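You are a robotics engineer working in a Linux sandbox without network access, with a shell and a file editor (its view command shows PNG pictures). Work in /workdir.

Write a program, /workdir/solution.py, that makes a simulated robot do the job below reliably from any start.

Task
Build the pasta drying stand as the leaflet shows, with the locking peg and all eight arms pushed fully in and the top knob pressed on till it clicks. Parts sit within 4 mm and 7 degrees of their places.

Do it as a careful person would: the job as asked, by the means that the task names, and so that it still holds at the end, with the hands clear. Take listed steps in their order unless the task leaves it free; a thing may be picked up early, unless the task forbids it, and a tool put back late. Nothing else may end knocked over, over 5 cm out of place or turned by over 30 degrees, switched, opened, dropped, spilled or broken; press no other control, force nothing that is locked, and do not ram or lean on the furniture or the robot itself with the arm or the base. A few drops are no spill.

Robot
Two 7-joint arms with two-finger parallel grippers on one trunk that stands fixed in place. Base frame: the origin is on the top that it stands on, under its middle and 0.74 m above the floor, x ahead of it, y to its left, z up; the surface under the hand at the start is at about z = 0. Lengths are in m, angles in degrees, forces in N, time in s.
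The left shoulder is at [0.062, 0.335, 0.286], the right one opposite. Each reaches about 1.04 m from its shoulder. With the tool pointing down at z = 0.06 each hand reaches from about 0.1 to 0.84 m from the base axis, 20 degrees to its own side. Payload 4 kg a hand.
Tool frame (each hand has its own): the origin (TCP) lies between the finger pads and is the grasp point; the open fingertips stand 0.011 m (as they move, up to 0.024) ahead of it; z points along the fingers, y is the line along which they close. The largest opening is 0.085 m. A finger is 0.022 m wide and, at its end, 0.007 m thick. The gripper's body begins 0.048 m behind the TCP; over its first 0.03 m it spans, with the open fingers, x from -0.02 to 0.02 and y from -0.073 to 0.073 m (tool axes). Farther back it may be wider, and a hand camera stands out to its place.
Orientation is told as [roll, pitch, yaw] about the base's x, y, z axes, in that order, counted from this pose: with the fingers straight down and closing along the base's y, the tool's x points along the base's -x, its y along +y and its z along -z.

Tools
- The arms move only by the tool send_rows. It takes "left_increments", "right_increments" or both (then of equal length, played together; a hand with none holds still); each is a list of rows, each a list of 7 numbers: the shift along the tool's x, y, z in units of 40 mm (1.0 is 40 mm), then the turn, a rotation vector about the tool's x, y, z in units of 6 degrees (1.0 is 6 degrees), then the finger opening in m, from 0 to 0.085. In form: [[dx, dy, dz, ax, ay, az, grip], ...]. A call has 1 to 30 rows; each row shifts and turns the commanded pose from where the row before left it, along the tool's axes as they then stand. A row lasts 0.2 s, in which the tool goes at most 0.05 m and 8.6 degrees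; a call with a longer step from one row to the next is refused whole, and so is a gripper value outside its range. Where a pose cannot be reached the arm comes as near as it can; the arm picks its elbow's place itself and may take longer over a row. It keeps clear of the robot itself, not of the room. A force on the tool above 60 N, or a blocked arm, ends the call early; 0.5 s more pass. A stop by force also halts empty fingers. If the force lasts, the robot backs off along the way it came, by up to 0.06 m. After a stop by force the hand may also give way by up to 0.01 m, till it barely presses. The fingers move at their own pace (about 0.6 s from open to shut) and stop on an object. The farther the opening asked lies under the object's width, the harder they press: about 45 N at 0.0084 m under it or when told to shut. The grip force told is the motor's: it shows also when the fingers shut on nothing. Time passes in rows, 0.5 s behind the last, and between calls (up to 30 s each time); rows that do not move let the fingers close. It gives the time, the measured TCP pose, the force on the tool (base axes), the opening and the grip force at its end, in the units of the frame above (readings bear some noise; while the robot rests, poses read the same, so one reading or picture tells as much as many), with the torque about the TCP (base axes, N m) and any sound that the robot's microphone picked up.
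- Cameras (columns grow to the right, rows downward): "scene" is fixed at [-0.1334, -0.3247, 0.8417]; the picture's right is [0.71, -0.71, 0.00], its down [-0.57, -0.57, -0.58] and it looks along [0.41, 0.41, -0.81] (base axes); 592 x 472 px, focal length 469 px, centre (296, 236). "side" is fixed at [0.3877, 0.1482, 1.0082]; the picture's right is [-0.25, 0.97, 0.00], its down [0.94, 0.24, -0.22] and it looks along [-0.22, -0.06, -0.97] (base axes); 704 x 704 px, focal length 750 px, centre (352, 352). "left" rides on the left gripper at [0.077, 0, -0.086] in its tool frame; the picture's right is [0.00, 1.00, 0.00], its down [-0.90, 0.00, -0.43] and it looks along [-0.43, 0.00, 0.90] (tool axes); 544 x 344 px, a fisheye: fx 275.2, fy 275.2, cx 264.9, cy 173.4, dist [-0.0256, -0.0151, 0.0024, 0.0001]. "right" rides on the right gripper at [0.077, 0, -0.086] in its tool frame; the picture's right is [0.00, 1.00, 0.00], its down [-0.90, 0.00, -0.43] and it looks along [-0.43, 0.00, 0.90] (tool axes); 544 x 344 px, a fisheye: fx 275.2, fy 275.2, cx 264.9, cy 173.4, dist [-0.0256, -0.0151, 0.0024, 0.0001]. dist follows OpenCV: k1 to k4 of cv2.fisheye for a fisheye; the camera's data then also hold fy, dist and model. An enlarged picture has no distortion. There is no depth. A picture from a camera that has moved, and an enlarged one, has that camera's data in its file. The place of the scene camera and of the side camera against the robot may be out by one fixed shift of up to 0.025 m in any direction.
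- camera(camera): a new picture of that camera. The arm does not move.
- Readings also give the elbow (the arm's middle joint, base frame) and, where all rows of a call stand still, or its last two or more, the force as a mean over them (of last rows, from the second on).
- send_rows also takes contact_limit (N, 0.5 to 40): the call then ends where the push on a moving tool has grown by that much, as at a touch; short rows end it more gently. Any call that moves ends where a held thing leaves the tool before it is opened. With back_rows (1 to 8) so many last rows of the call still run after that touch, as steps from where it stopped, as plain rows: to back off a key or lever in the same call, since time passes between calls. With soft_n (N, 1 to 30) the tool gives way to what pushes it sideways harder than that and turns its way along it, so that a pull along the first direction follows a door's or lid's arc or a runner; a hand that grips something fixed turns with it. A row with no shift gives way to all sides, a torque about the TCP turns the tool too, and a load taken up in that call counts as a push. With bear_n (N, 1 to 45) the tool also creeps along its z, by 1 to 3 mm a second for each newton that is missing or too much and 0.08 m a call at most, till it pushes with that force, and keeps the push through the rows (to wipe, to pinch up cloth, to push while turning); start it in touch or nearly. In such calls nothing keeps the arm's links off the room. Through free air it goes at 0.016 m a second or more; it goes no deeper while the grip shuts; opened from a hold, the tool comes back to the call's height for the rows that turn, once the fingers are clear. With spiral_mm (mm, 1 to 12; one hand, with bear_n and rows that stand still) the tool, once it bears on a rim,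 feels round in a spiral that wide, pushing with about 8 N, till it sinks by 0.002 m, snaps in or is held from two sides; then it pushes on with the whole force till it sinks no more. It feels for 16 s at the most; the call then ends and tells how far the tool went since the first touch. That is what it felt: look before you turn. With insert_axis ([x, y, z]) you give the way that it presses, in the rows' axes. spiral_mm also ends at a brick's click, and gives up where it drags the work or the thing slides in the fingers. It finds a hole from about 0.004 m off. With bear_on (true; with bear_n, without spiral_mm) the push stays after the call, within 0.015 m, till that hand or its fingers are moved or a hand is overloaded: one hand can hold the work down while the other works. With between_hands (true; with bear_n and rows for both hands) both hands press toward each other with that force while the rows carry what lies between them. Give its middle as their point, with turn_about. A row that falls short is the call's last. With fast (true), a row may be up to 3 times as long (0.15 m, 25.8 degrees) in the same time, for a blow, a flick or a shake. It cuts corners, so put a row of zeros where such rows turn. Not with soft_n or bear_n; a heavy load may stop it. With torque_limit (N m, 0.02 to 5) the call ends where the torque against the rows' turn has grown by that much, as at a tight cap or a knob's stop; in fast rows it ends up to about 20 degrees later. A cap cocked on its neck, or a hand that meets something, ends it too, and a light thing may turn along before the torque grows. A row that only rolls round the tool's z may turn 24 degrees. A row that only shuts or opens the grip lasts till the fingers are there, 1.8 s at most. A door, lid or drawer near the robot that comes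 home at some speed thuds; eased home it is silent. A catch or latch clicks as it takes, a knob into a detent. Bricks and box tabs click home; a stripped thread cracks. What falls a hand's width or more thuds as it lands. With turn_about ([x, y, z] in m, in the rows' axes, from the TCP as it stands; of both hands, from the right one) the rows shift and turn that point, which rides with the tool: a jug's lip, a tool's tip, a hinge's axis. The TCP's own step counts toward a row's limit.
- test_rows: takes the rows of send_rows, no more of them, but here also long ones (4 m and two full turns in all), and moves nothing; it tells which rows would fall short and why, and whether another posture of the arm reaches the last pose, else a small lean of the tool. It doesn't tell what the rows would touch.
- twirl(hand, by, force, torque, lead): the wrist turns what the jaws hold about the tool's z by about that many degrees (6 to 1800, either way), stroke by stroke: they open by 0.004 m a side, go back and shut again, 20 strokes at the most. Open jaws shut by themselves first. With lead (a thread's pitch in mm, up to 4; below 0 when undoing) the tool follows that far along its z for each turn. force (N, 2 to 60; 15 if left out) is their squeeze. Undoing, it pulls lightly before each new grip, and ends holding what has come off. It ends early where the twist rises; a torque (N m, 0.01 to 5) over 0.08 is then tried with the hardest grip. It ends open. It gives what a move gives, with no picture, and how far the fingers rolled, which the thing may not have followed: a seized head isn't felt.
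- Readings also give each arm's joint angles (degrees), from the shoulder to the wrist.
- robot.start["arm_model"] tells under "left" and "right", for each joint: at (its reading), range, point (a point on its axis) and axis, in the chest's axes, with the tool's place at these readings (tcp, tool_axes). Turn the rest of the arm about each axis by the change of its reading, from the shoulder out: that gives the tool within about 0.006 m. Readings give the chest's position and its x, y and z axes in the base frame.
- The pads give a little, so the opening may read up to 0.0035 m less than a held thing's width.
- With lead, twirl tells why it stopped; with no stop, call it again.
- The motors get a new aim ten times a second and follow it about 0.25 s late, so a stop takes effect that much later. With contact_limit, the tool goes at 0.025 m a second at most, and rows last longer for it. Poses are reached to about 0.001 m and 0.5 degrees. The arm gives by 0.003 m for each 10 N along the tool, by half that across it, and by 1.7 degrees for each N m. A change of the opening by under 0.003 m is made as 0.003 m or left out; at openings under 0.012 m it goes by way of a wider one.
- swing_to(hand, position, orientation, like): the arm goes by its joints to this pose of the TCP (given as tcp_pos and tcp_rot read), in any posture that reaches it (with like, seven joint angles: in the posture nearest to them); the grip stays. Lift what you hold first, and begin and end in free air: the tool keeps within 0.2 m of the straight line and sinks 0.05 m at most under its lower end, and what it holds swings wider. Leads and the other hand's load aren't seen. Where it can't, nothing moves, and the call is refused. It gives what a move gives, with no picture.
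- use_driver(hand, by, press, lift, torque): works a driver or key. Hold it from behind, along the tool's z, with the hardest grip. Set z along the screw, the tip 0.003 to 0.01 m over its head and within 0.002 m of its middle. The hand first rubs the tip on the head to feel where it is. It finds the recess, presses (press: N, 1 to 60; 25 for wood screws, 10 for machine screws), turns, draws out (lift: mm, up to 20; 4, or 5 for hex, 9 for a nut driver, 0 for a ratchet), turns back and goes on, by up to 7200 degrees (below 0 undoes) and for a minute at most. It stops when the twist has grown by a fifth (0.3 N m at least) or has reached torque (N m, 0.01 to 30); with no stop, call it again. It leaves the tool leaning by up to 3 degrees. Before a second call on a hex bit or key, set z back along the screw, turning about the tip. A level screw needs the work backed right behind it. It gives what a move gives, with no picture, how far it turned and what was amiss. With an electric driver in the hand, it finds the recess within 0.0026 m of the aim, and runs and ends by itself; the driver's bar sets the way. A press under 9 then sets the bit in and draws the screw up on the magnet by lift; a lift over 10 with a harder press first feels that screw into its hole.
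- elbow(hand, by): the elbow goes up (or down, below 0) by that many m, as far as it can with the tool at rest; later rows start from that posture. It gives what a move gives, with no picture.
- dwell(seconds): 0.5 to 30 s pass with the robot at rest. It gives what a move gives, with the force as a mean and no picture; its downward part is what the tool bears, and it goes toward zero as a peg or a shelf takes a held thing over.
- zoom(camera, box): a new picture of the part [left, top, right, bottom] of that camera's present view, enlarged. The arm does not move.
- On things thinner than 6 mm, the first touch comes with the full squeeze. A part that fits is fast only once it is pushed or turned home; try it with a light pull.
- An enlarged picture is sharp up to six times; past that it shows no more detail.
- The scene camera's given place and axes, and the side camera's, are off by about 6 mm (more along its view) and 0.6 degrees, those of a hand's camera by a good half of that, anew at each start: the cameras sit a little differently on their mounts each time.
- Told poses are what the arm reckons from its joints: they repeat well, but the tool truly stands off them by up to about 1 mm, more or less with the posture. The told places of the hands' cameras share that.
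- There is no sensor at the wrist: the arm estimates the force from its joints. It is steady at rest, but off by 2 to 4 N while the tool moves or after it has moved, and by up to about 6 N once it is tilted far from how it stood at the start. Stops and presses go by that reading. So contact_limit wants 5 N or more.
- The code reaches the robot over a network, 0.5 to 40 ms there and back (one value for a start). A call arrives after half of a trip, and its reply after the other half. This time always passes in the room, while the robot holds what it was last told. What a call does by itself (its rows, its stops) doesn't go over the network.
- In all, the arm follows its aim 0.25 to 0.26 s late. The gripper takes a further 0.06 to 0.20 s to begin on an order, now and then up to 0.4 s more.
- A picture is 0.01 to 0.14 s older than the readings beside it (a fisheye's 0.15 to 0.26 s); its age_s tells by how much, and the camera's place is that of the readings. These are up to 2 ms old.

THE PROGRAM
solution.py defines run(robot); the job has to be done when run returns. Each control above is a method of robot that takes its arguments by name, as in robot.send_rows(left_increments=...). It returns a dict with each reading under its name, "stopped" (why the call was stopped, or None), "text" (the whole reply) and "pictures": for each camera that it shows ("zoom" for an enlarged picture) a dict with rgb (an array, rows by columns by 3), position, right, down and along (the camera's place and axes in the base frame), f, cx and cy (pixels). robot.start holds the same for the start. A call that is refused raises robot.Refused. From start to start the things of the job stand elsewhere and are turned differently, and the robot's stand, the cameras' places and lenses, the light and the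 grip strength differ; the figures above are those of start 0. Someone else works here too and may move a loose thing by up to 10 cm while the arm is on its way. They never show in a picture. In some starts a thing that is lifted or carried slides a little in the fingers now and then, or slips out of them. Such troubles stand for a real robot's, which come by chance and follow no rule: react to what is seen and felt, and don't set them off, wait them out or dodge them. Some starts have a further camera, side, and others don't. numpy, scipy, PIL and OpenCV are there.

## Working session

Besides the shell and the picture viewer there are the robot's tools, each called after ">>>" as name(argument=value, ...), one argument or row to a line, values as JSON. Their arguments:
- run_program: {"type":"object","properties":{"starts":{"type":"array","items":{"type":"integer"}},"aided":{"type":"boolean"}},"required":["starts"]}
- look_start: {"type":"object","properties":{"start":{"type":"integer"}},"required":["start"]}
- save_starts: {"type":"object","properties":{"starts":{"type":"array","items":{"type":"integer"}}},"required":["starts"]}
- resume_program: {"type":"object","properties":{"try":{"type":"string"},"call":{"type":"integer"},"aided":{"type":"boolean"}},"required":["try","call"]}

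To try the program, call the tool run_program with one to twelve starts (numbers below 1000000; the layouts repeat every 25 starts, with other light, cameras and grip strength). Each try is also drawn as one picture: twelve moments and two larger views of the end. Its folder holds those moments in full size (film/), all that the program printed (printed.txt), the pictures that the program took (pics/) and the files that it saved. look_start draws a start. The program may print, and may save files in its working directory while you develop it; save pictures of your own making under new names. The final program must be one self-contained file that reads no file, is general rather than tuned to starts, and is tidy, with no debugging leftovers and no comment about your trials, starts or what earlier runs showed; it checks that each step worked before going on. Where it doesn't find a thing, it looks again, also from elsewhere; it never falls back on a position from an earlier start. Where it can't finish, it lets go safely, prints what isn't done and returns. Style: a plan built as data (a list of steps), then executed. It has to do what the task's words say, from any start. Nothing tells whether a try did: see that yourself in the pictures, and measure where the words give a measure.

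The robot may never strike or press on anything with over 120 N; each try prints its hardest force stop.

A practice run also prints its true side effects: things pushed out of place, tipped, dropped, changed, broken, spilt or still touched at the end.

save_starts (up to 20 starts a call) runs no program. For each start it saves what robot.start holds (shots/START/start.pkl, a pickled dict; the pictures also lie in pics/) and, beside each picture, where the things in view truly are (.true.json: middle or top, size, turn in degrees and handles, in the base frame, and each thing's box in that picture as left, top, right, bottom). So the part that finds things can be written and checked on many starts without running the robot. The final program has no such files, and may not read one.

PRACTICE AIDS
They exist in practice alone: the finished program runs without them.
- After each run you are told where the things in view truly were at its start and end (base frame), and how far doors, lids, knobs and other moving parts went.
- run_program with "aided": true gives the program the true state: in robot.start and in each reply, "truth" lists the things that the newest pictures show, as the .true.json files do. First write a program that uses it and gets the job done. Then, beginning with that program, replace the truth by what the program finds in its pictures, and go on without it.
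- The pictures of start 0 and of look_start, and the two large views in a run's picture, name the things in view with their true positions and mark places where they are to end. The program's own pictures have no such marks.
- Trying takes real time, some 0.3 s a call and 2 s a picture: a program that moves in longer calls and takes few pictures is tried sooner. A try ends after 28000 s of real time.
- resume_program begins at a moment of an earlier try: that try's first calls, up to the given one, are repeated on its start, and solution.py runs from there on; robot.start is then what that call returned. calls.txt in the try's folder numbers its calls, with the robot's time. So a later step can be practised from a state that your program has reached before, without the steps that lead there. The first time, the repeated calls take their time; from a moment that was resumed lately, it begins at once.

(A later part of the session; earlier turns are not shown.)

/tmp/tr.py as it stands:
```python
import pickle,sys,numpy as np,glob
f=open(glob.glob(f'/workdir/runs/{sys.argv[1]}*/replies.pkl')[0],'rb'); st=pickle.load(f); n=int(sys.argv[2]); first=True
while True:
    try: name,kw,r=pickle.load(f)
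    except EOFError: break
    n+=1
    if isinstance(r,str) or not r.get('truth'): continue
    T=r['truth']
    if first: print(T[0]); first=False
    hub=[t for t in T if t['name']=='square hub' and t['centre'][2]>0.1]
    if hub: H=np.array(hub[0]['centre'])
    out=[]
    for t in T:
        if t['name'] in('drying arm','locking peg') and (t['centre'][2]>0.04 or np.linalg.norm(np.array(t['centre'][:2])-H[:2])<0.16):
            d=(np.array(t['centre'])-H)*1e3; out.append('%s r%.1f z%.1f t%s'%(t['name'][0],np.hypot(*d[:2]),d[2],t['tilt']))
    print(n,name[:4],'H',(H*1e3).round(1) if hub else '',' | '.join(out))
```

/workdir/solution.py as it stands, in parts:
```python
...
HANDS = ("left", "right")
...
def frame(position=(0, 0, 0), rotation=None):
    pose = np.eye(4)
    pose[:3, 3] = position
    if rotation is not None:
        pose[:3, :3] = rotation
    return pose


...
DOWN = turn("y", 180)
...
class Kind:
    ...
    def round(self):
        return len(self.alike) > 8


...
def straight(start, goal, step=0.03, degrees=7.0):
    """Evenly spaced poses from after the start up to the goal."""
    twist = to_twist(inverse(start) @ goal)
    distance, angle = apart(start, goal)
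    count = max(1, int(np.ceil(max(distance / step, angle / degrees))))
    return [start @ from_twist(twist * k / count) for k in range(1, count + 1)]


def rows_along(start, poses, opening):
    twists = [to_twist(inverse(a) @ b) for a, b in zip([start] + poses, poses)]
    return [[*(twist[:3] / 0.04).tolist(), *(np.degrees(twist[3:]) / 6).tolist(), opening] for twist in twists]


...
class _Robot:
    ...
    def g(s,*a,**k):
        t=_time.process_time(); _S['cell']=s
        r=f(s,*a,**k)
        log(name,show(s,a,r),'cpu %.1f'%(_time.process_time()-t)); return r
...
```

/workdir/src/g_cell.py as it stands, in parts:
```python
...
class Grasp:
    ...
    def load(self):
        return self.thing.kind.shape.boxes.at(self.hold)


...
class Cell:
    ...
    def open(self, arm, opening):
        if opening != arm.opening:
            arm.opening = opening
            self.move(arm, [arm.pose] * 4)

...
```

```bash
cd /workdir && python3 /tmp/tr.py 018 182 | awk '$1>=280 && $1<=350' | cut -c1-200 | awk '{k=$0; sub(/^[0-9]+ [a-z]+ /,"",k); if(k!=p)print; p=k}' | head -50; for r in 009 010 011 012 013; do echo == $r; ls runs/${r}_start1 | tr '\n' ' '; echo; tail -25 runs/${r}_start1/printed.txt | cut -c1-220; done
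```

```text
280 send H [334. 126. 163.] l r48.4 z-113.0 t31 | d r81.3 z-3.0 t3 | d r81.3 z-3.0 t3
291 send H [334. 126. 163.] l r48.4 z-113.0 t30 | d r81.3 z-4.0 t3 | d r81.3 z-4.0 t3
294 send H [334. 126. 166.] l r48.4 z-116.0 t31 | d r81.3 z-6.0 t5 | d r80.5 z0.0 t1
295 send H [331. 128. 166.] l r48.3 z-115.0 t30 | d r81.3 z-6.0 t5 | d r81.3 z-1.0 t1
296 send H [334. 126. 163.] l r48.4 z-113.0 t31 | d r81.3 z-3.0 t3 | d r80.8 z-3.0 t3
305 send H [334. 126. 163.] l r48.4 z-113.0 t30 | d r80.8 z-4.0 t4 | d r81.6 z-3.0 t3
308 send H [333. 126. 165.] l r47.9 z-115.0 t31 | d r80.8 z-6.0 t5 | d r82.2 z-1.0 t1
309 send H [331. 128. 166.] l r48.3 z-115.0 t31 | d r81.3 z-6.0 t5 | d r81.3 z0.0 t1
310 send H [334. 126. 163.] l r48.4 z-113.0 t31 | d r80.8 z-3.0 t3 | d r80.8 z-3.0 t3
319 send H [334. 126. 163.] l r48.4 z-113.0 t30 | d r81.3 z-3.0 t3 | d r81.3 z-3.0 t3
322 send H [333. 127. 166.] l r47.9 z-116.0 t30 | d r81.1 z-6.0 t5 | d r82.2 z0.0 t1
323 send H [331. 128. 166.] l r48.3 z-115.0 t31 | d r81.6 z-6.0 t5 | d r80.5 z0.0 t1
324 send H [334. 126. 163.] l r48.9 z-113.0 t31 | d r81.1 z-3.0 t3 | d r80.8 z-3.0 t3
333 send H [333. 126. 163.] l r47.9 z-113.0 t30 | d r81.1 z-3.0 t3 | d r81.3 z-3.0 t3
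336 send H [333. 126. 163.] l r47.9 z-113.0 t30 | d r81.1 z-3.0 t3 | d r81.3 z0.0 t1
337 send H [331. 128. 163.] l r48.3 z-112.0 t30 | d r81.1 z-3.0 t3 | d r81.3 z1.0 t1
338 send H [334. 126. 163.] l r48.4 z-113.0 t31 | d r81.1 z-3.0 t3 | d r81.3 z-4.0 t4
348 send H [333. 125. 163.] l r47.0 z-113.0 t30 | d r134.4 z-144.0 t89 | d r81.6 z-4.0 t4
== 009
calls.txt film film.png pics printed.txt solution.py 
   travel [15. 14.  0. 96.  0. 70. 49.] [3.1, 14.3, -15.1, 95.7, 4.1, 70.4, 45.0] 0.6939
   fine [-0.0001 -0.0001  0.0001] 0.24
STOP/SHORT l 26.9 [0.3555, 0.1044, 0.1794] [-0.1, 0.3, 93.3] F [0.7, -1.4, 0.8] T [0.21, 0.15, 0.07] op 0.016 28.5 | stopped in row 19 (left hand): the force on the tool changed by as much as was asked; the commanded pos
down l 26.9 [0.3555, 0.1044, 0.1794] [-0.1, 0.3, 93.3] F [0.7, -1.4, 0.8] T [0.21, 0.15, 0.07] op 0.016 28.5 | stopped in row 19 (left hand): the force on the tool changed by as much as was asked; the commanded pose now 
bear l 43.8 [0.3554, 0.1054, 0.1787] [-0.1, 0.6, 94.4] F [1.0, -4.3, 5.1] T [-0.14, 0.07, 0.0] op 0.016 28.5 |  ['the left tool went since the first touch: [-0.0002, 0.0013, -0.0006]']
     marble base [0.355, 0.104, 0.034] -86.0 0 [0.0, 0.068]
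     tall post [0.355, 0.104, 0.111] -86.0 0 [0.024, 0.197]
   travel [ -0.   0.   0. 108.   0.  72.  90.] [-11.0, 1.0, -10.7, 107.5, 0.5, 71.7, 90.7] 0.707
   travel [   0.   12.    0.  131.    4.   41. -155.] [11.1, 12.2, 13.1, 131.2, -0.8, 41.4, -149.6] 0.697
grip r 64.0 [0.3133, -0.3403, 0.0373] [0.3, 5.1, 28.1] F [0.0, 1.9, -0.1] T [-0.31, 0.01, 0.12] op 0.0097 28.3 |  
   travel [  33.   46.    0.   80.  -10.   83. -115.] [27.1, 47.0, -11.6, 79.1, -3.2, 82.7, -120.8] 0.5728
   fine [-0.0001  0.0003  0.0003] 0.03
in r 74.8 [0.3682, 0.0276, 0.067] [30.1, 4.4, 96.2] F [-0.5, -0.2, -0.8] T [-0.08, 0.29, 0.39] op 0.0097 29.1 |  
in r 76.8 [0.3678, 0.0325, 0.0666] [30.1, 4.3, 96.2] F [-0.2, -0.1, -0.7] T [-0.12, 0.35, 0.28] op 0.0097 29.0 |  
in r 78.9 [0.3672, 0.0375, 0.0665] [30.1, 4.3, 96.2] F [-0.6, 1.2, -0.9] T [-0.38, 0.26, 0.34] op 0.0097 28.8 |  
in r 80.9 [0.3667, 0.0423, 0.0668] [30.1, 4.3, 96.2] F [0.3, 0.2, -1.3] T [-0.31, 0.38, 0.18] op 0.0097 28.5 |  
     marble base [0.355, 0.104, 0.034] -86.0 0 [0.0, 0.068]
     locking peg [0.358, 0.05, 0.053] -86.0 30 [0.041, 0.064]
== 010
calls.txt film film.png pics printed.txt solution.py 
     marble base [0.355, 0.104, 0.034] -86.0 0 [0.0, 0.068]
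     locking peg [0.358, 0.058, 0.052] -86.0 30 [0.041, 0.064]
STOP/SHORT r 90.4 [0.3663, 0.0501, 0.0666] [30.4, 4.7, 96.3] F [0.8, 0.4, -0.8] T [-0.27, 0.39, 0.14] op 0.0097 29.2 | stopped in row 3 (right hand): the force on the tool changed by as much as was asked; the commanded p
in r 91.5 [0.3663, 0.05, 0.0667] [29.8, 4.3, 96.3] F [1.1, 0.0, -0.5] T [-0.21, 0.47, 0.18] op 0.0097 29.1 |  
     marble base [0.355, 0.104, 0.034] -86.0 0 [0.0, 0.068]
     locking peg [0.358, 0.058, 0.053] -86.0 29 [0.041, 0.064]
STOP/SHORT r 93.0 [0.3664, 0.0501, 0.0667] [29.9, 4.5, 96.4] F [1.0, -0.1, -0.6] T [-0.23, 0.48, 0.2] op 0.0097 28.5 | stopped in row 3 (right hand): the force on the tool changed by as much as was asked; the commanded p
in r 94.1 [0.3664, 0.0501, 0.0667] [29.9, 4.5, 96.4] F [1.0, 0.0, -0.8] T [-0.2, 0.49, 0.18] op 0.0097 28.7 |  
     marble base [0.355, 0.104, 0.034] -86.0 0 [0.0, 0.068]
     locking peg [0.358, 0.058, 0.053] -86.0 30 [0.041, 0.064]
STOP/SHORT r 95.6 [0.3664, 0.0501, 0.0667] [29.9, 4.5, 96.4] F [1.1, -0.3, -0.9] T [-0.2, 0.48, 0.2] op 0.0097 28.7 | stopped in row 3 (right hand): the force on the tool changed by as much as was asked; the commanded po
in r 96.7 [0.3664, 0.0501, 0.0668] [29.9, 4.5, 96.4] F [1.1, 0.2, -0.5] T [-0.2, 0.47, 0.21] op 0.0097 28.8 |  
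     marble base [0.355, 0.104, 0.034] -86.0 0 [0.0, 0.068]
     locking peg [0.358, 0.058, 0.053] -86.0 30 [0.041, 0.064]
     marble base [0.355, 0.104, 0.034] -86.0 0 [0.0, 0.068]
     locking peg [0.357, 0.057, 0.05] -88.0 30 [0.035, 0.064]
   travel [-18.  -5.   0. 125. -11.  71. 141.] [-18.5, -5.0, 0.0, 124.8, -11.0, 71.4, 141.1] 0.705
   travel [   7.    1.    0.  125.    6.   68. -162.] [-8.7, 1.8, -16.9, 124.5, 6.3, 68.1, -163.3] 0.706
grip l 117.6 [0.249, 0.3325, 0.0218] [0.2, 15.1, -28.1] F [-0.2, -0.9, 0.8] T [0.03, 0.0, -0.1] op 0.058 29.4 |  
   travel [ 26.   6.   0. 111. -16.  56.  68.] [23.3, 6.2, -3.2, 111.1, -15.2, 56.0, 67.9] 0.7039
   fine [ 0.0003 -0.0007 -0.0001] 0.16
STOP/SHORT l 138.2 [0.3555, 0.1054, 0.1708] [0.1, 14.9, 93.6] F [0.2, -0.7, 2.4] T [0.25, 0.07, 0.05] op 0.058 28.3 | stopped in row 19 (left hand): the force on the tool changed by as much as was asked; the commanded po
down l 138.2 [0.3555, 0.1054, 0.1708] [0.1, 14.9, 93.6] F [0.2, -0.7, 2.4] T [0.25, 0.07, 0.05] op 0.058 28.3 | stopped in row 19 (left hand): the force on the tool changed by as much as was asked; the commanded pose now
     square hub [0.223, 0.235, 0.014] -85.0 0 [0.0, 0.028]
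     square hub [0.355, 0.104, 0.163] 4.0 0 [0.149, 0.177]
== 011
calls.txt film film.png pics printed.txt solution.py 
     locking peg [0.358, 0.058, 0.052] -86.0 30 [0.041, 0.064]
in r 95.1 [0.3667, 0.0501, 0.0662] [30.3, 4.6, 96.3] F [0.8, -8.1, 1.0] T [-0.07, 0.29, 0.14] op 0.0097 28.8 |  
      [0.2, -1.9, 0.6]
     marble base [0.355, 0.104, 0.034] -86.0 0 [0.0, 0.068]
     locking peg [0.358, 0.058, 0.052] -86.0 30 [0.04, 0.064]
in r 97.2 [0.3668, 0.0504, 0.0661] [30.3, 4.8, 96.4] F [0.5, -10.9, 1.4] T [-0.11, 0.3, 0.2] op 0.0097 28.8 |  
      [0.1, -0.7, -0.2]
     marble base [0.355, 0.105, 0.034] -86.0 0 [0.0, 0.068]
     locking peg [0.358, 0.058, 0.052] -86.0 30 [0.04, 0.064]
STOP/SHORT r 98.1 [0.3667, 0.0505, 0.0661] [30.4, 4.8, 96.4] F [-0.7, -13.2, 2.3] T [-0.05, 0.25, 0.21] op 0.0097 28.4 |  
in r 99.2 [0.3668, 0.0506, 0.066] [30.4, 4.9, 96.4] F [-0.3, -12.9, 2.1] T [-0.07, 0.25, 0.21] op 0.0097 28.3 |  
      [-1.7, 2.1, -1.1]
     marble base [0.355, 0.105, 0.034] -86.0 0 [0.0, 0.068]
     locking peg [0.358, 0.058, 0.052] -86.0 30 [0.04, 0.064]
in r 101.3 [0.3671, 0.0517, 0.0656] [30.4, 5.0, 96.4] F [-1.0, -13.6, 2.9] T [-0.39, 0.1, 0.4] op 0.0097 28.8 |  
      [-1.3, 2.8, -0.8]
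     marble base [0.355, 0.106, 0.034] -86.0 0 [0.0, 0.068]
     locking peg [0.358, 0.059, 0.052] -86.0 29 [0.04, 0.063]
in r 103.4 [0.3673, 0.0525, 0.0657] [30.4, 5.2, 96.4] F [-0.3, -16.1, 1.7] T [-0.31, 0.27, 0.34] op 0.0097 28.5 |  
      [-1.0, 4.5, -0.5]
     marble base [0.355, 0.107, 0.034] -86.0 0 [0.0, 0.068]
     locking peg [0.359, 0.06, 0.052] -86.0 30 [0.04, 0.064]
STOP/SHORT r 107.3 [0.3819, 0.0611, 0.0924] [29.9, 4.6, 96.5] F [-0.2, 1.8, -0.8] T [-0.19, 0.2, 0.24] op 0.0304 0.1 |  
     marble base [0.355, 0.107, 0.034] -86.0 0 [0.0, 0.068]
     locking peg [0.358, 0.059, 0.05] -87.0 30 [0.035, 0.064]
== 012
calls.txt film film.png pics printed.txt solution.py 
   travel [-26.  36.   0. 134. -63.  64. 170.] [-23.0, 35.7, 3.9, 134.4, -63.6, 66.0, 171.0] 0.6271
   travel [   7.   11.    0.  133.    3.   41. -161.] [19.3, 10.9, 15.0, 133.2, -1.7, 41.0, -155.3] 0.699
grip r 157.2 [0.3003, -0.3102, 0.0373] [0.0, 5.0, 28.0] F [0.0, 0.3, 0.4] T [-0.13, 0.14, 0.08] op 0.0097 29.1 |  
   travel [  45.   22.    0.   98.    4.   63. -133.] [40.1, 22.3, -6.4, 98.0, 6.8, 63.3, -135.9] 0.675
   fine [-0.0003  0.0009 -0.    ] 0.3
STOP/SHORT r 173.2 [0.3603, 0.0213, 0.179] [0.0, 5.0, 94.0] F [-1.3, -0.9, 0.7] T [0.18, -0.15, 0.03] op 0.0097 28.9 | stopped in row 20 (right hand): the force on the tool changed by as much as was asked; the commanded 
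     marble base [0.355, 0.104, 0.034] -86.0 0 [0.0, 0.068]
     drying arm [0.36, 0.025, 0.163] -86.0 0 [0.155, 0.17]
in r 175.3 [0.3605, 0.0218, 0.1793] [0.0, 5.1, 94.0] F [-1.5, -3.7, 1.7] T [0.18, -0.15, 0.04] op 0.0097 28.7 |  
     drying arm [0.36, 0.025, 0.163] -86.0 0 [0.155, 0.171]
in r 177.4 [0.3604, 0.0221, 0.1792] [0.0, 5.1, 93.9] F [-1.4, -6.0, 3.6] T [0.22, -0.16, 0.04] op 0.0097 28.7 |  
     drying arm [0.36, 0.026, 0.163] -86.0 0 [0.156, 0.171]
in r 179.5 [0.3606, 0.0227, 0.1798] [0.0, 5.2, 93.9] F [-1.5, -8.8, 4.6] T [0.22, -0.15, 0.07] op 0.0097 29.3 |  
     drying arm [0.36, 0.026, 0.164] -86.0 0 [0.156, 0.171]
in r 181.6 [0.3608, 0.0228, 0.1799] [0.1, 5.4, 93.9] F [-1.7, -11.0, 4.7] T [0.19, -0.13, 0.09] op 0.0097 29.2 |  
     drying arm [0.361, 0.026, 0.164] -86.0 0 [0.156, 0.171]
in r 183.7 [0.3606, 0.0234, 0.1797] [0.1, 5.6, 93.8] F [-1.8, -13.7, 5.1] T [0.12, -0.21, 0.1] op 0.0097 28.6 |  
     drying arm [0.361, 0.027, 0.164] -86.0 0 [0.156, 0.171]
in r 185.8 [0.361, 0.0243, 0.1796] [0.2, 5.7, 93.8] F [-2.4, -16.2, 5.1] T [0.07, -0.23, 0.14] op 0.0097 29.0 |  
     drying arm [0.361, 0.027, 0.164] -86.0 1 [0.156, 0.172]
     marble base [0.355, 0.105, 0.034] -86.0 0 [0.0, 0.068]
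     drying arm [0.361, 0.025, 0.161] -86.0 3 [0.15, 0.172]
== 013
calls.txt film film.png pics printed.txt solution.py 
[0.3612, 0.026, 0.1793] [-3.3, -20.6, 6.3] [-0.5, 5.7, 5.4] None []
[0.3611, 0.0273, 0.1792] [-0.9, -24.3, 5.8] [-0.4, 8.0, 7.3] None []
[0.3612, 0.0294, 0.1788] [-0.6, -28.5, 4.8] [-0.2, 10.5, 9.4] None []
[0.3609, 0.0325, 0.1785] [-0.5, -27.9, 4.7] [0.2, 11.6, 10.0] None []
[0.361, 0.0371, 0.1786] [2.2, -26.4, 5.1] [0.3, 11.7, 10.2] None []
[0.3606, 0.0412, 0.1783] [0.6, -28.1, 4.8] [-0.1, 13.2, 11.0] None []
[0.3605, 0.0454, 0.1781] [-0.3, -28.1, 3.7] [0.4, 12.8, 10.2] None []
[0.3603, 0.0492, 0.1776] [-0.1, -27.2, 3.2] [-0.1, 13.8, 10.2] None []
[0.3601, 0.053, 0.1779] [-1.3, -29.8, 3.5] [0.4, 14.5, 10.6] None []
[0.3598, 0.0577, 0.1773] [-0.3, -28.7, 2.8] [0.3, 14.4, 10.1] None []
[0.3596, 0.0606, 0.1769] [0.0, -28.7, 3.0] [0.3, 14.3, 9.8] None []
[0.3592, 0.0652, 0.1771] [-1.0, -27.2, 2.5] [-0.3, 15.7, 10.7] None []
     tall post [0.355, 0.111, 0.113] -86.0 3 [0.026, 0.2]
     locking peg [0.357, 0.061, 0.055] -88.0 30 [0.043, 0.067]
     drying arm [0.361, 0.033, 0.167] -86.0 0 [0.159, 0.174]
     tall post [0.355, 0.106, 0.111] -86.0 0 [0.024, 0.197]
     locking peg [0.357, 0.059, 0.05] -88.0 30 [0.035, 0.064]
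     drying arm [0.36, 0.026, 0.16] -86.0 3 [0.148, 0.171]
```

```bash
cd /workdir && sed -n '195,208p' runs/018_start7/calls.txt | cut -c1-200; python3 /tmp/tr.py 018 182 | awk '$1>=338 && $1<=349' | cut -c1-200; grep -E "^\[(33[89]|34[0-8]) " runs/018_start7/log.txt | cut -c1-200; sed -n '338,348p' runs/018_start7/calls.txt | cut -c1-200; cat dev/mini2.py | head -60
```

```text
195 439.4 s send_rows
196 439.4 s zoom
197 439.4 s zoom
198 440.4 s send_rows
199 441.4 s send_rows
200 442.3 s send_rows
201 444.0 s send_rows
202 444.0 s zoom
203 446.6 s send_rows
204 448.7 s send_rows
205 450.5 s send_rows
206 450.5 s zoom
207 450.6 s zoom
208 450.7 s zoom
338 send H [334. 126. 163.] l r48.4 z-113.0 t31 | d r81.1 z-3.0 t3 | d r81.3 z-4.0 t4
339 send H [334. 126. 163.] l r48.4 z-113.0 t31 | d r81.1 z-3.0 t3 | d r81.3 z-4.0 t4
340 zoom H [334. 126. 163.] l r48.4 z-113.0 t31 | d r81.1 z-3.0 t3 | d r81.3 z-4.0 t4
341 zoom H [334. 126. 163.] l r48.4 z-113.0 t31 | d r81.1 z-3.0 t3 | d r81.3 z-4.0 t4
342 zoom H [334. 126. 163.] l r48.4 z-113.0 t31 | d r81.1 z-3.0 t3 | d r81.3 z-4.0 t4
343 send H [334. 126. 163.] l r48.4 z-113.0 t31 | d r81.1 z-3.0 t3 | d r81.3 z-4.0 t4
344 send H [334. 126. 163.] l r48.4 z-113.0 t31 | d r81.1 z-3.0 t3 | d r81.3 z-4.0 t4
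345 zoom H [334. 126. 163.] l r48.4 z-113.0 t31 | d r81.1 z-3.0 t3 | d r81.3 z-4.0 t4
346 send H [334. 126. 163.] l r48.4 z-113.0 t31 | d r81.1 z-3.0 t3 | d r81.3 z-4.0 t4
347 send H [334. 126. 163.] l r48.4 z-113.0 t31 | d r81.1 z-3.0 t3 | d r81.3 z-4.0 t4
348 send H [333. 125. 163.] l r47.0 z-113.0 t30 | d r134.4 z-144.0 t89 | d r81.6 z-4.0 t4
349 zoom H [333. 125. 163.] l r47.0 z-113.0 t30 | d r134.4 z-144.0 t89 | d r81.6 z-4.0 t4
[338 602s] NEW KEYS {"right joints allow a turn about the tool's z of": [130.0, -290.0]}
[339 604s] NEW KEYS {"right joints allow a turn about the tool's z of": [120.0, -290.0]}
[339 604s] push_again ('lower arm 2', '') cpu 0.9
[340 604s]   measure group16 1 sup 0.51 d [-0.8  1.1  0.5] [-0.3  0.4 -0.1] sd [0.5 0.5 0.5] 
[341 604s]   measure hub 1 sup 0.68 d [ 0.6 -0.  -0.9] [-0.1 -0.  -0.1] sd [0.4 0.7 0.5] err [-0.5 -0.  -0.4] tilt 0
[342 604s]   measure drying arm 1 sup 0.64 d [ 0.3 -0.7  1.9] [-0.5  3.6  0. ] sd [1.  0.4 0.4] err [-0.8  0.7 -1.2] tilt 4
[342 604s] look_over ('lower arm 2', array([ 0.07, -0.15,  1.85]), 'yaw -0.5') cpu 0.2
[343 610s] NEW KEYS {"right joints allow a turn about the tool's z of": [110.0, -310.0]}
[345 614s]   measure drying arm 1 sup 0.77 d [-0.1 -0.5  0.6] [-0.3 -0.1 -0. ] sd [0.9 0.4 0.4] err [-0.3  0.3 -1. ] tilt 4
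[347 618s]     send_rows left {'contact_limit': 12.0} [0.4019, 0.083, 0.1736] F [-2.0, 0.2, 0.5] op 0.0192 
338 601.8 s send_rows
339 603.7 s send_rows
340 603.8 s zoom
341 603.9 s zoom
342 604.0 s zoom
343 609.5 s send_rows
344 613.9 s send_rows
345 613.9 s zoom
346 615.5 s send_rows
347 617.6 s send_rows
348 619.1 s send_rows

class B:
    def __init__(s,robot):
        s.r=robot; s.last=robot.start
        s.g={h:(.085 if robot.start[h+'_finger_force']<5 else 0.0) for h in HANDS}
        s.cmd={h:s.pose(h) for h in HANDS}
    def pose(s,h): return frame(s.last[h+'_tcp_pos'],Rotation.from_euler('xyz',s.last[h+'_tcp_rot'],degrees=True).as_matrix())@DOWN
    def note(s,h,tag=''):
        l=s.last
        print(tag,h[0],l['time_s'],l[h+'_tcp_pos'],l[h+'_tcp_rot'],'F',l[h+'_wrist_force'],'T',l[h+'_ft_torque'],'op',l[h+'_opening'],l[h+'_finger_force'],'|',l['stopped'] or '',[x for x in l['text'].split('\n') if not x.startswith(('left_','right_','chest','time_s','stopped','left joints','right joints'))] or '')
    def truth(s,*names):
        r=s.r.camera(camera='side')
        for t in r['truth']:
            if any(n in t['name'] for n in names) and (t['centre'][1]>-.08): print('    ',t['name'],t['centre'],t['yaw'],t['tilt'],t['foot_top_z'])
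    def go(s,h,T,g=None,step=0.04,**kw):
        if g is not None: s.g[h]=g
        A=s.cmd[h]; rv=Rotation.from_matrix(A[:3,:3].T@T[:3,:3]).as_rotvec(); d=T[:3,3]-A[:3,3]
        n=max(1,int(np.ceil(max(np.linalg.norm(d)/step,np.degrees(np.linalg.norm(rv))/8)))); rows=[];Rc=A[:3,:3]
        for i in range(n):
            rows.append([float(v) for v in [*(Rc.T@d/n/.04),*(np.degrees(rv)/n/6),s.g[h]]]);Rc=Rc@Rotation.from_rotvec(rv/n).as_matrix()
        for i in range(0,n,30):
            s.last=s.r.send_rows(**{h+'_increments':rows[i:i+30]},**kw)
            if s.last['stopped']: break
        s.cmd[h]=T
        if s.last['stopped'] or apart(s.pose(h),T)[0]>.006:
            s.note(h,'STOP/SHORT'); s.cmd[h]=s.pose(h)
    def by(s,h,v,**kw): s.go(h,frame(v)@s.cmd[h],**kw)
    def still(s,h,n=3,g=None,**kw):
        if g is not None: s.g[h]=g
        s.last=s.r.send_rows(**{h+'_increments':[[0,0,0,0,0,0,s.g[h]]]*n},**kw)
        if kw: s.cmd[h]=s.pose(h)
    def fine(s,h,T):
        s.go(h,shift(z=.003)@T); s.still(h,2); e=s.cmd[h]@inverse(s.pose(h)); s.go(h,e@T); s.still(h,2); print('   fine',(s.pose(h)[:3,3]-T[:3,3]).round(4),round(apart(s.pose(h),T)[1],2))
    def zoom(s,h,t,size):
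        C=s.pose(h)@frame([.077,0,-.086],np.array([[0,1,0],[-.9029,0,-.4298],[-.4298,0,.9029]]).T); v=carry(inverse(C),t); th=np.arctan2(np.hypot(v[0],v[1]),v[2]); k=275.2*th/max(np.hypot(v[0],v[1]),1e-9)
        u,w=264.9+k*v[0],173.4+k*v[1]; hw=hh=275*size/np.linalg.norm(v)/2
        return s.r.zoom(camera=h,box=[int(max(0,u-hw)),int(max(0,w-hh)),int(min(544,u+hw)),int(min(344,w+hh))])
BASE=standing(.3551,.1039,-86.3)
PD=pointing_down
def travel(b,h,T,model):
    ch=model[h]; q0=ch.solve(b.cmd[h]); q1=ch.solve(T); q0[6]=b.last[h+'_joint angles'][6]+wrap(q0[6]-b.last[h+'_joint angles'][6])
    n=max(1,int(max(np.abs(q1-q0).max()/7,np.linalg.norm(T[:3,3]-b.cmd[h][:3,3])/.03,abs(np.abs(q1-q0)[[0,6]].sum())/7))+1)
    W=[b.cmd[h]]+[ch.forward(q0+(q1-q0)*k/n)[0] for k in range(1,n)]+[T]
    rows=[]
    for A,C in zip(W,W[1:]):
        t=to_twist(inverse(A)@C); rows.append([*map(float,t[:3]/.04),*map(float,np.degrees(t[3:])/6),b.g[h]])
    for i in range(0,n,30):
        b.last=b.r.send_rows(**{h+'_increments':rows[i:i+30]})
        if b.last['stopped']: break
    b.cmd[h]=T; print('   travel',q1.round(),b.last[h+'_joint angles'],b.last[h+'_elbow'][2])
    if b.last['stopped'] or apart(b.pose(h),T)[0]>.006: b.note(h,'STOP/SHORT'); b.cmd[h]=b.pose(h)
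ST={'arm_model': {'left': {'at': [-1.34, 22.87, -39.54, 92.69, 15.28, 69.93, 138.74], 'range': [[-175.0, 175.0], [-126.0, 126.0], [-175.0, 175.0], [2.0, 145.0], [-175.0, 175.0], [-117.0, 117.0], [-175.0, 175.0]], 'point': [[0.06, 0.33, -0.1283], [0.0599, 0.3354, 0.0], [0.1415, 0.3437, 0.1939], [0.2196, 0.3406, 0.3893], [0.3632, 0.2064, 0.3194], [0.4379, 0.1407, 0.2831], [0.4378, 0.1405, 0.1157]], 'axis': [[0.0, 0.0, -1.0], [-0.0233, 0.9997, 0.0], [0.3886, 0.0091, 0.9214], [0.5684, 0.7847, -0.2474], [0.7062, -0.6196, -0.3427], [0.6595, 0.7517, 0.0001], [0.0003, -0.0002, -1.0]], 'slides': [False, False, False, False, False, False, False], 'tcp': [0.4378, 0.1405, -0.0264], 'tool_axes': [[-1.0, 0.0002, -0.0003], [0.0002, 1.0, -0.0002], [0.0003, -0.0002, -1.0]]}, 'right': {'at': [-21.66, 32.19, -61.46, 81.21, 28.17, 82.91, 140.58], 'range': [[-175.0, 175.0], [-126.0, 126.0], [-175.0, 175.0], [2.0, 145.0], [-175.0, 175.0], [-117.0, 117.0], [-175.0, 175.0]], 'point': [[0.06, -0.33, -0.1283], [0.058, -0.335, 0.0], [0.1598, -0.3823, 0.1781], [0.2607, -0.4191, 0.3591], [0.4174, -0.2833, 0.3367], [0.4986, -0.2165, 0.3237], [0.4987, -0.2163, 0.1563]], 'axis': [[0.0, 0.0, 1.0], [0.3691, 0.9294, 0.0], [-0.4951, 0.1966, -0.8463], [-0.5147, 0.7184, 0.4679], [-0.7675, -0.6293, 0.1221], [-0.6341, 0.7732, -0.0006], [-0.0014, -0.0003, 1.0]], 'slides': [False, False, False, False, False, False, False], 'tcp': [0.4989, -0.2163, 0.0142], 'tool_axes': [[-1.0, 0.0011, -0.0014], [0.0011, 1.0, 0.0003], [0.0014, 0.0003, -1.0]]}}, 'chest position': [0.0002, -0.0002, 0.286], 'chest axes': [[1.0, -0.0004, 0.0], [0.0004, 1.0, 0.0], [0.0, 0.0, 1.0]]}
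def chains():
    st=ST; return {h:Chain(st['arm_model'][h],frame(st['chest position'],np.array(st['chest axes']).T)) for h in HANDS}
```

```bash
cd /workdir && cat > dev/xhead.py <<'E'
# raw experiment helpers (appended after src/*.py)
np.set_printoptions(precision=2,suppress=True,linewidth=200)
class X:
    def __init__(s,robot): s.r=robot; s.l=dict(robot.start); s.g={h:(.085 if robot.start[h+'_finger_force']<5 else 0.0) for h in HANDS}
    def pose(s,h): return frame(s.l[h+'_tcp_pos'],Rotation.from_euler('xyz',s.l[h+'_tcp_rot'],degrees=True).as_matrix())@DOWN
    def go(s,h,poses,**kw):
        rows=rows_along(s.pose(h),poses,s.g[h])
        for i in range(0,len(rows),30):
            r=s.r.send_rows(**{h+'_increments':rows[i:i+30]},**kw); s.l.update(r); s.last=r
            if r['stopped']: break
    def by(s,h,v,step=.002,**kw):
        T=frame(v)@s.pose(h); s.go(h,straight(s.pose(h),T,step)+[T],**kw)
    def rel(s):
        T=s.l['truth']; hub=[t for t in T if t['name']=='square hub' and t['centre'][2]>0.1]; out=[]
        if hub:
            H=np.array(hub[0]['centre']); out.append('H%s'%(H*1e3).round())
            for t in T:
                if t['name'] in('drying arm','locking peg') and t['centre'][2]>0.04:
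                    d=(np.array(t['centre'])-H)*1e3; out.append('%s r%.1f z%.0f'%(t['name'][0],np.hypot(*d[:2]),d[2]))
        return ' | '.join(out)
    def note(s,h,tag=''):
        l=s.l; print(tag,(np.array(l[h+'_tcp_pos'])*1e3).round(1),'F',l[h+'_wrist_force'],s.rel(),[x[:150] for x in s.last['text'].split('\n') if x.strip() and not x.startswith(('left_','right_','chest','time_s','left joints','right joints'))] or '')
E
cat > /tmp/x.py <<'E'
def run(robot):
    x=X(robot); h='left'; d=np.array([np.cos(np.radians(58)),np.sin(np.radians(58)),0])
    for k in range(9):
        x.by(h,d*0.002); x.note(h,k)
    x.by(h,-d*0.004); x.note(h,'back')
    x.g[h]=0.019; x.go(h,[x.pose(h)]*4); x.note(h,'open')
    x.by(h,(0,0,.05),.01); x.note(h,'up')
E
cat src/*.py dev/xhead.py /tmp/x.py > solution.py
```

```text
(no output)
```

>>> resume_program(
  try="018_start7",
  call=203,
  aided=true,
)

```text
start 7: the program ran to its end; ended at 462 s after 12 calls; force stops 0; side effects: none; picture: runs/019_start7/film.png
truly, at the start (base frame, m): marble base middle [0.333, 0.126, 0.034], turned -122.0 degrees; tall post middle [0.39, 0.291, 0.087], turned -104.0 degrees; locking peg middle [0.289, -0.392, 0.021], turned -178.0 degrees; square hub middle [0.163, 0.207, 0.014], turned -68.0 degrees; drying arm middle [0.28, -0.136, 0.021], turned -178.0 degrees; drying arm middle [0.281, -0.168, 0.021], turned -178.0 degrees; drying arm middle [0.281, -0.2, 0.021], turned -178.0 degrees; drying arm middle [0.282, -0.232, 0.021], turned -178.0 degrees; square hub middle [0.234, 0.329, 0.014], turned -97.0 degrees; drying arm middle [0.283, -0.264, 0.021], turned -178.0 degrees; drying arm middle [0.284, -0.296, 0.021], turned -178.0 degrees; drying arm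 middle [0.285, -0.328, 0.021], turned -178.0 degrees; drying arm middle [0.286, -0.36, 0.021], turned -178.0 degrees; short post middle [0.333, 0.409, 0.043], turned -96.0 degrees; noodle wand middle [0.468, 0.279, 0.062], turned -108.0 degrees; top knob middle [0.303, 0.325, 0.014], turned -94.0 degrees
truly, at the end (base frame, m): marble base middle [0.334, 0.127, 0.034], turned -122.0 degrees; tall post middle [0.334, 0.127, 0.111], turned 58.0 degrees; locking peg middle [0.31, 0.085, 0.05], turned -120.0 degrees; square hub middle [0.335, 0.127, 0.163], turned -32.0 degrees; drying arm middle [0.348, -0.061, 0.006], turned -128.0 degrees; drying arm middle [0.281, -0.168, 0.021], turned -178.0 degrees; drying arm middle [0.281, -0.2, 0.021], turned -178.0 degrees; drying arm middle [0.282, -0.232, 0.021], turned -178.0 degrees; square hub middle [0.234, 0.329, 0.014], turned -97.0 degrees; drying arm middle [0.283, -0.264, 0.021], turned -178.0 degrees; drying arm middle [0.284, -0.296, 0.021], turned -178.0 degrees; drying arm middle [0.285, -0.328, 0.021], turned -178.0 degrees; drying arm middle [0.286, -0.36, 0.021], turned -178.0 degrees; short post middle [0.333, 0.409, 0.043], turned -96.0 degrees; noodle wand middle [0.326, 0.19, 0.08], turned -135.0 degrees; top knob middle [0.303, 0.325, 0.014], turned -94.0 degrees
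0 [292.   58.9 179.3] F [-5.8, -5.5, 4.1] H[336. 129. 163.] | l r51.1 z-111 | d r81.3 z0 
1 [292.7  59.8 179.8] F [-6.9, -7.2, 5.2] H[336. 130. 164.] | l r52.0 z-111 | d r81.3 z0 
2 [293.4  61.3 180.4] F [-7.3, -7.4, 6.4] H[337. 131. 165.] | l r52.5 z-111 | d r81.3 z0 
3 [294.7  62.8 180.8] F [-7.7, -7.6, 6.6] H[338. 133. 165.] | l r54.2 z-110 | d r81.3 z0 
4 [295.8  64.3 181.2] F [-8.3, -7.9, 7.2] H[339. 135. 167.] | l r55.6 z-110 | d r80.8 z-1 
5 [296.2  65.  181.3] F [-9.3, -9.2, 8.7] H[340. 135. 167.] | l r56.1 z-110 | d r81.3 z-1 
6 [297.4  65.9 182.1] F [-9.9, -10.1, 9.8] H[341. 136. 167.] | l r56.1 z-109 | d r81.3 z0 
7 [298.   66.8 182.7] F [-10.7, -11.9, 11.4] H[341. 137. 168.] | l r56.9 z-109 | d r80.8 z-1 
8 [298.8  67.9 183.4] F [-11.4, -12.8, 12.1] H[342. 138. 168.] | l r58.3 z-109 | d r81.3 z0 
back [297.7  66.3 182.4] F [-9.4, -9.3, 9.5] H[341. 136. 168.] | l r56.1 z-110 | d r81.3 z-1 
open [296.   63.8 182.1] F [-2.5, 0.2, 0.2] H[335. 127. 163.] | l r48.9 z-113 
up [300.   71.7 228. ] F [-2.5, 0.9, -1.2] H[335. 127. 163.] | l r48.9 z-113
```

```bash
cd /workdir && cat > dev/tr.py <<'E'
# usage: tr.py RUN FIRSTCALL [from to]: rods relative to their hosts, from truth
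import pickle,sys,numpy as np,glob
f=open(glob.glob(f'/workdir/runs/{sys.argv[1]}*/replies.pkl')[0],'rb'); st=pickle.load(f); n=int(sys.argv[2]); last=None; K={}
lo,hi=(int(sys.argv[3]),int(sys.argv[4])) if len(sys.argv)>3 else (0,9999)
while True:
    try: name,kw,r=pickle.load(f)
    except EOFError: break
    n+=1
    if isinstance(r,str) or not r.get('truth') or not lo<=n<=hi: continue
    T=r['truth']; c=lambda t:np.array(t['centre'])*1e3
    b=[t for t in T if t['name']=='marble base']
    if not b: continue
    B=c(b[0]); out=['B%d,%d'%tuple(B[:2].round())+(' tilt%d'%b[0]['tilt'] if b[0]['tilt'] else '')]; hosts=[(53,B)]
    for t in T:
        d=c(t)-B
        if np.hypot(*d[:2])<12 and t['name']!='marble base':
            out.append('%s %d,%d,%d'%(t['name'].split()[0][:2]+t['name'].split()[1][0],*d[:2].round(),c(t)[2]))
            if 'hub' in t['name']: hosts.append((c(t)[2],c(t)))
    for t in T:
        if t['name'] in('drying arm','locking peg') and np.hypot(*(c(t)-B)[:2])<100:
            z,H=min(hosts,key=lambda h:abs(h[0]-c(t)[2])); out.append('%s%.1f/%.0f'%(t['name'][0],np.hypot(*(c(t)-H)[:2]),c(t)[2]-z))
    s=' | '.join(out)
    if s!=last: print(n,name[:4],s)
    last=s
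E
python3 dev/tr.py 017_start7 0 | head -70; grep -n "peg" runs/017_start7/log.txt | cut -c1-200 | tail -8
```

```text
1 send B333,126
120 send B333,126 | tap 0,0,171
123 send B333,126 | tap 1,1,167
124 send B333,126 | tap 1,1,163
125 send B333,126 | tap 1,2,158
126 send B333,126 | tap 0,1,149
127 send B333,126 | tap 0,1,111
128 send B333,126 | tap 0,0,111
142 send B333,126 | tap 0,0,111 | l40.6/130
144 zoom B333,126 | tap 0,0,111 | l40.6/131
145 send B333,126 | tap 0,0,111 | l86.6/-1
148 send B333,126 | tap 0,0,111 | l83.0/0
149 send B333,126 | tap 0,0,111 | l77.2/0
150 send B333,126 | tap 0,0,111 | l73.6/0
151 send B333,126 | tap 0,1,111 | l63.8/0
152 send B333,126 | tap 1,1,111 | l46.6/0
153 send B333,126 | tap 1,1,111 | l47.0/-3
170 send B333,126 | tap 1,1,111 | sqh 1,1,226 | l47.0/-3
173 send B333,126 | tap 1,1,111 | sqh 2,1,222 | l47.0/-3
174 send B333,126 | tap 1,1,111 | sqh 0,2,218 | l47.0/-3
175 send B333,126 | tap 1,1,111 | sqh 1,1,212 | l47.0/-3
176 send B333,126 | tap 1,1,111 | sqh 1,1,203 | l47.0/-3
177 send B333,126 | tap 1,1,111 | sqh 1,1,163 | l47.0/-3
178 send B333,126 | tap 0,0,111 | sqh 1,0,163 | l47.0/-3
192 send B333,126 | tap 0,0,111 | sqh 1,0,163 | l47.0/-3 | d40.3/63
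195 send B333,126 | tap 0,0,111 | sqh 1,0,163 | l47.0/-3
201 send B333,126 | tap 0,0,111 | sqh 1,1,163 | l47.0/-3 | d93.0/0
202 send B333,126 | tap 1,1,111 | sqh 2,3,163 | l47.0/-2 | d81.3/1
203 send B333,126 | tap 0,0,111 | sqh 0,0,163 | l47.5/-3 | d80.8/-3
214 send B333,126 | tap 0,0,111 | sqh 0,0,163 | l47.5/-3 | d80.8/-3 | d41.5/64
217 send B333,126 | tap 0,0,111 | sqh 0,0,163 | l47.5/-3 | d80.8/-3
223 send B333,126 | tap 0,0,111 | sqh 0,0,163 | l47.9/-3 | d80.6/-3 | d93.3/-1
224 send B333,126 | tap -1,1,111 | sqh -2,1,163 | l47.5/-3 | d80.8/-3 | d81.3/0
225 send B333,126 | tap 0,0,111 | sqh 0,0,163 | l47.9/-3 | d81.6/-3 | d82.2/-3
236 send B333,126 | tap 0,0,111 | sqh 0,0,163 | l47.9/-3 | d81.6/-3 | d82.2/-3 | d42.4/57
237 send B333,126 | tap 0,0,111 | sqh 0,0,163 | l47.9/-3 | d81.6/-3 | d82.2/-3 | d40.3/62
240 send B333,126 | tap 0,0,111 | sqh 0,0,163 | l47.9/-3 | d81.6/-3 | d82.2/-3
246 send B333,126 | tap 0,0,111 | sqh 0,0,163 | l47.9/-3 | d81.6/-3 | d82.2/-3 | d93.0/-1
247 send B333,126 | tap 0,-1,111 | sqh -1,-2,163 | l47.0/-3 | d80.8/-4 | d81.8/-3 | d81.3/0
248 send B333,126 | tap 1,0,111 | sqh 1,1,163 | l47.0/-3 | d80.8/-3 | d81.3/-3 | d80.8/-3
260 send B333,126 | tap 1,0,111 | sqh 1,1,163 | l47.0/-3 | d80.8/-3 | d81.3/-3 | d80.8/-3 | d49.3/46
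263 send B333,126 | tap 1,0,111 | sqh 1,1,163 | l47.0/-3 | d80.8/-3 | d81.3/-3 | d80.8/-3
270 send B333,126 | tap 1,0,111 | sqh 1,1,163 | l47.0/-3 | d80.8/-3 | d81.3/-3 | d80.8/-3 | d91.9/0
271 send B333,126 | tap 1,0,111 | sqh 2,-1,163 | l47.0/-3 | d80.8/-3 | d80.8/-4 | d81.6/-3 | d80.8/1
272 send B333,126 | tap 0,1,111 | sqh 0,1,163 | l47.5/-3 | d81.6/-3 | d81.3/-3 | d81.3/-3 | d80.8/-3
288 send B333,126 | tap 0,1,111 | sqh 0,1,163 | shp 2,1,257 | l47.5/-3 | d81.6/-3 | d81.3/-3 | d81.3/-3 | d80.8/-3
291 send B333,126 | tap 0,1,111 | sqh 0,1,163 | shp 1,0,252 | l47.5/-3 | d81.6/-3 | d81.3/-3 | d81.3/-3 | d80.8/-3
292 send B333,126 | tap 0,1,111 | sqh 0,1,163 | shp 1,1,247 | l47.5/-3 | d81.6/-3 | d81.3/-3 | d81.3/-3 | d80.8/-3
293 send B333,126 | tap 0,1,111 | sqh 0,1,163 | shp 2,0,243 | l47.5/-3 | d81.6/-3 | d81.3/-3 | d81.3/-3 | d80.8/-3
294 send B333,126 | tap 0,1,111 | sqh 0,1,163 | shp 1,0,233 | l47.5/-3 | d80.8/-3 | d81.3/-3 | d80.8/-3 | d80.8/-3
295 send B333,126 | tap 1,1,111 | sqh 1,0,163 | shp 1,0,220 | l47.0/-3 | d81.3/-4 | d80.5/-4 | d81.6/-3 | d81.3/-2
296 send B333,126 | tap 0,1,111 | sqh 0,1,163 | shp 0,1,220 | l47.5/-3 | d81.6/-3 | d81.3/-3 | d81.3/-3 | d80.8/-3
85:[135 319s]   measure locking peg 1 sup 0.53 d [-0.5  0.4 -1.7] [0.3 0.3 0. ] sd [0.4 0.4 0.4] err [ 0.1 -0.2 -0.7] tilt 0
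90:[145 349s] bring ('locking peg', '') cpu 1.0
91:[147 349s]   measure locking peg 2 sup 0.59 d [-0.2  0.1 -0.4] [-0.1 -0.9  0. ] sd [0.4 0.2 0.4] err [ 0.4  0.6 -1.3] tilt 45
93:[151 353s] push ('locking peg', np.True_) cpu 0.0
95:[152 356s] push ('locking peg', np.True_) cpu 0.0
96:[152 356s] insert ('locking peg', '') cpu 1.1
100:[157 359s]   measure locking peg 1 sup 0.65 d [-1.4 -1.  -0.1] [-3.7  5.4 -0. ] sd [0.5 0.4 0.4] err [ 0.2  0.7 -1. ] tilt 30
101:[157 359s] offset ('locking peg', array([-1.11, -0.88,  0.79]), np.float64(6.0)) cpu 0.2
```

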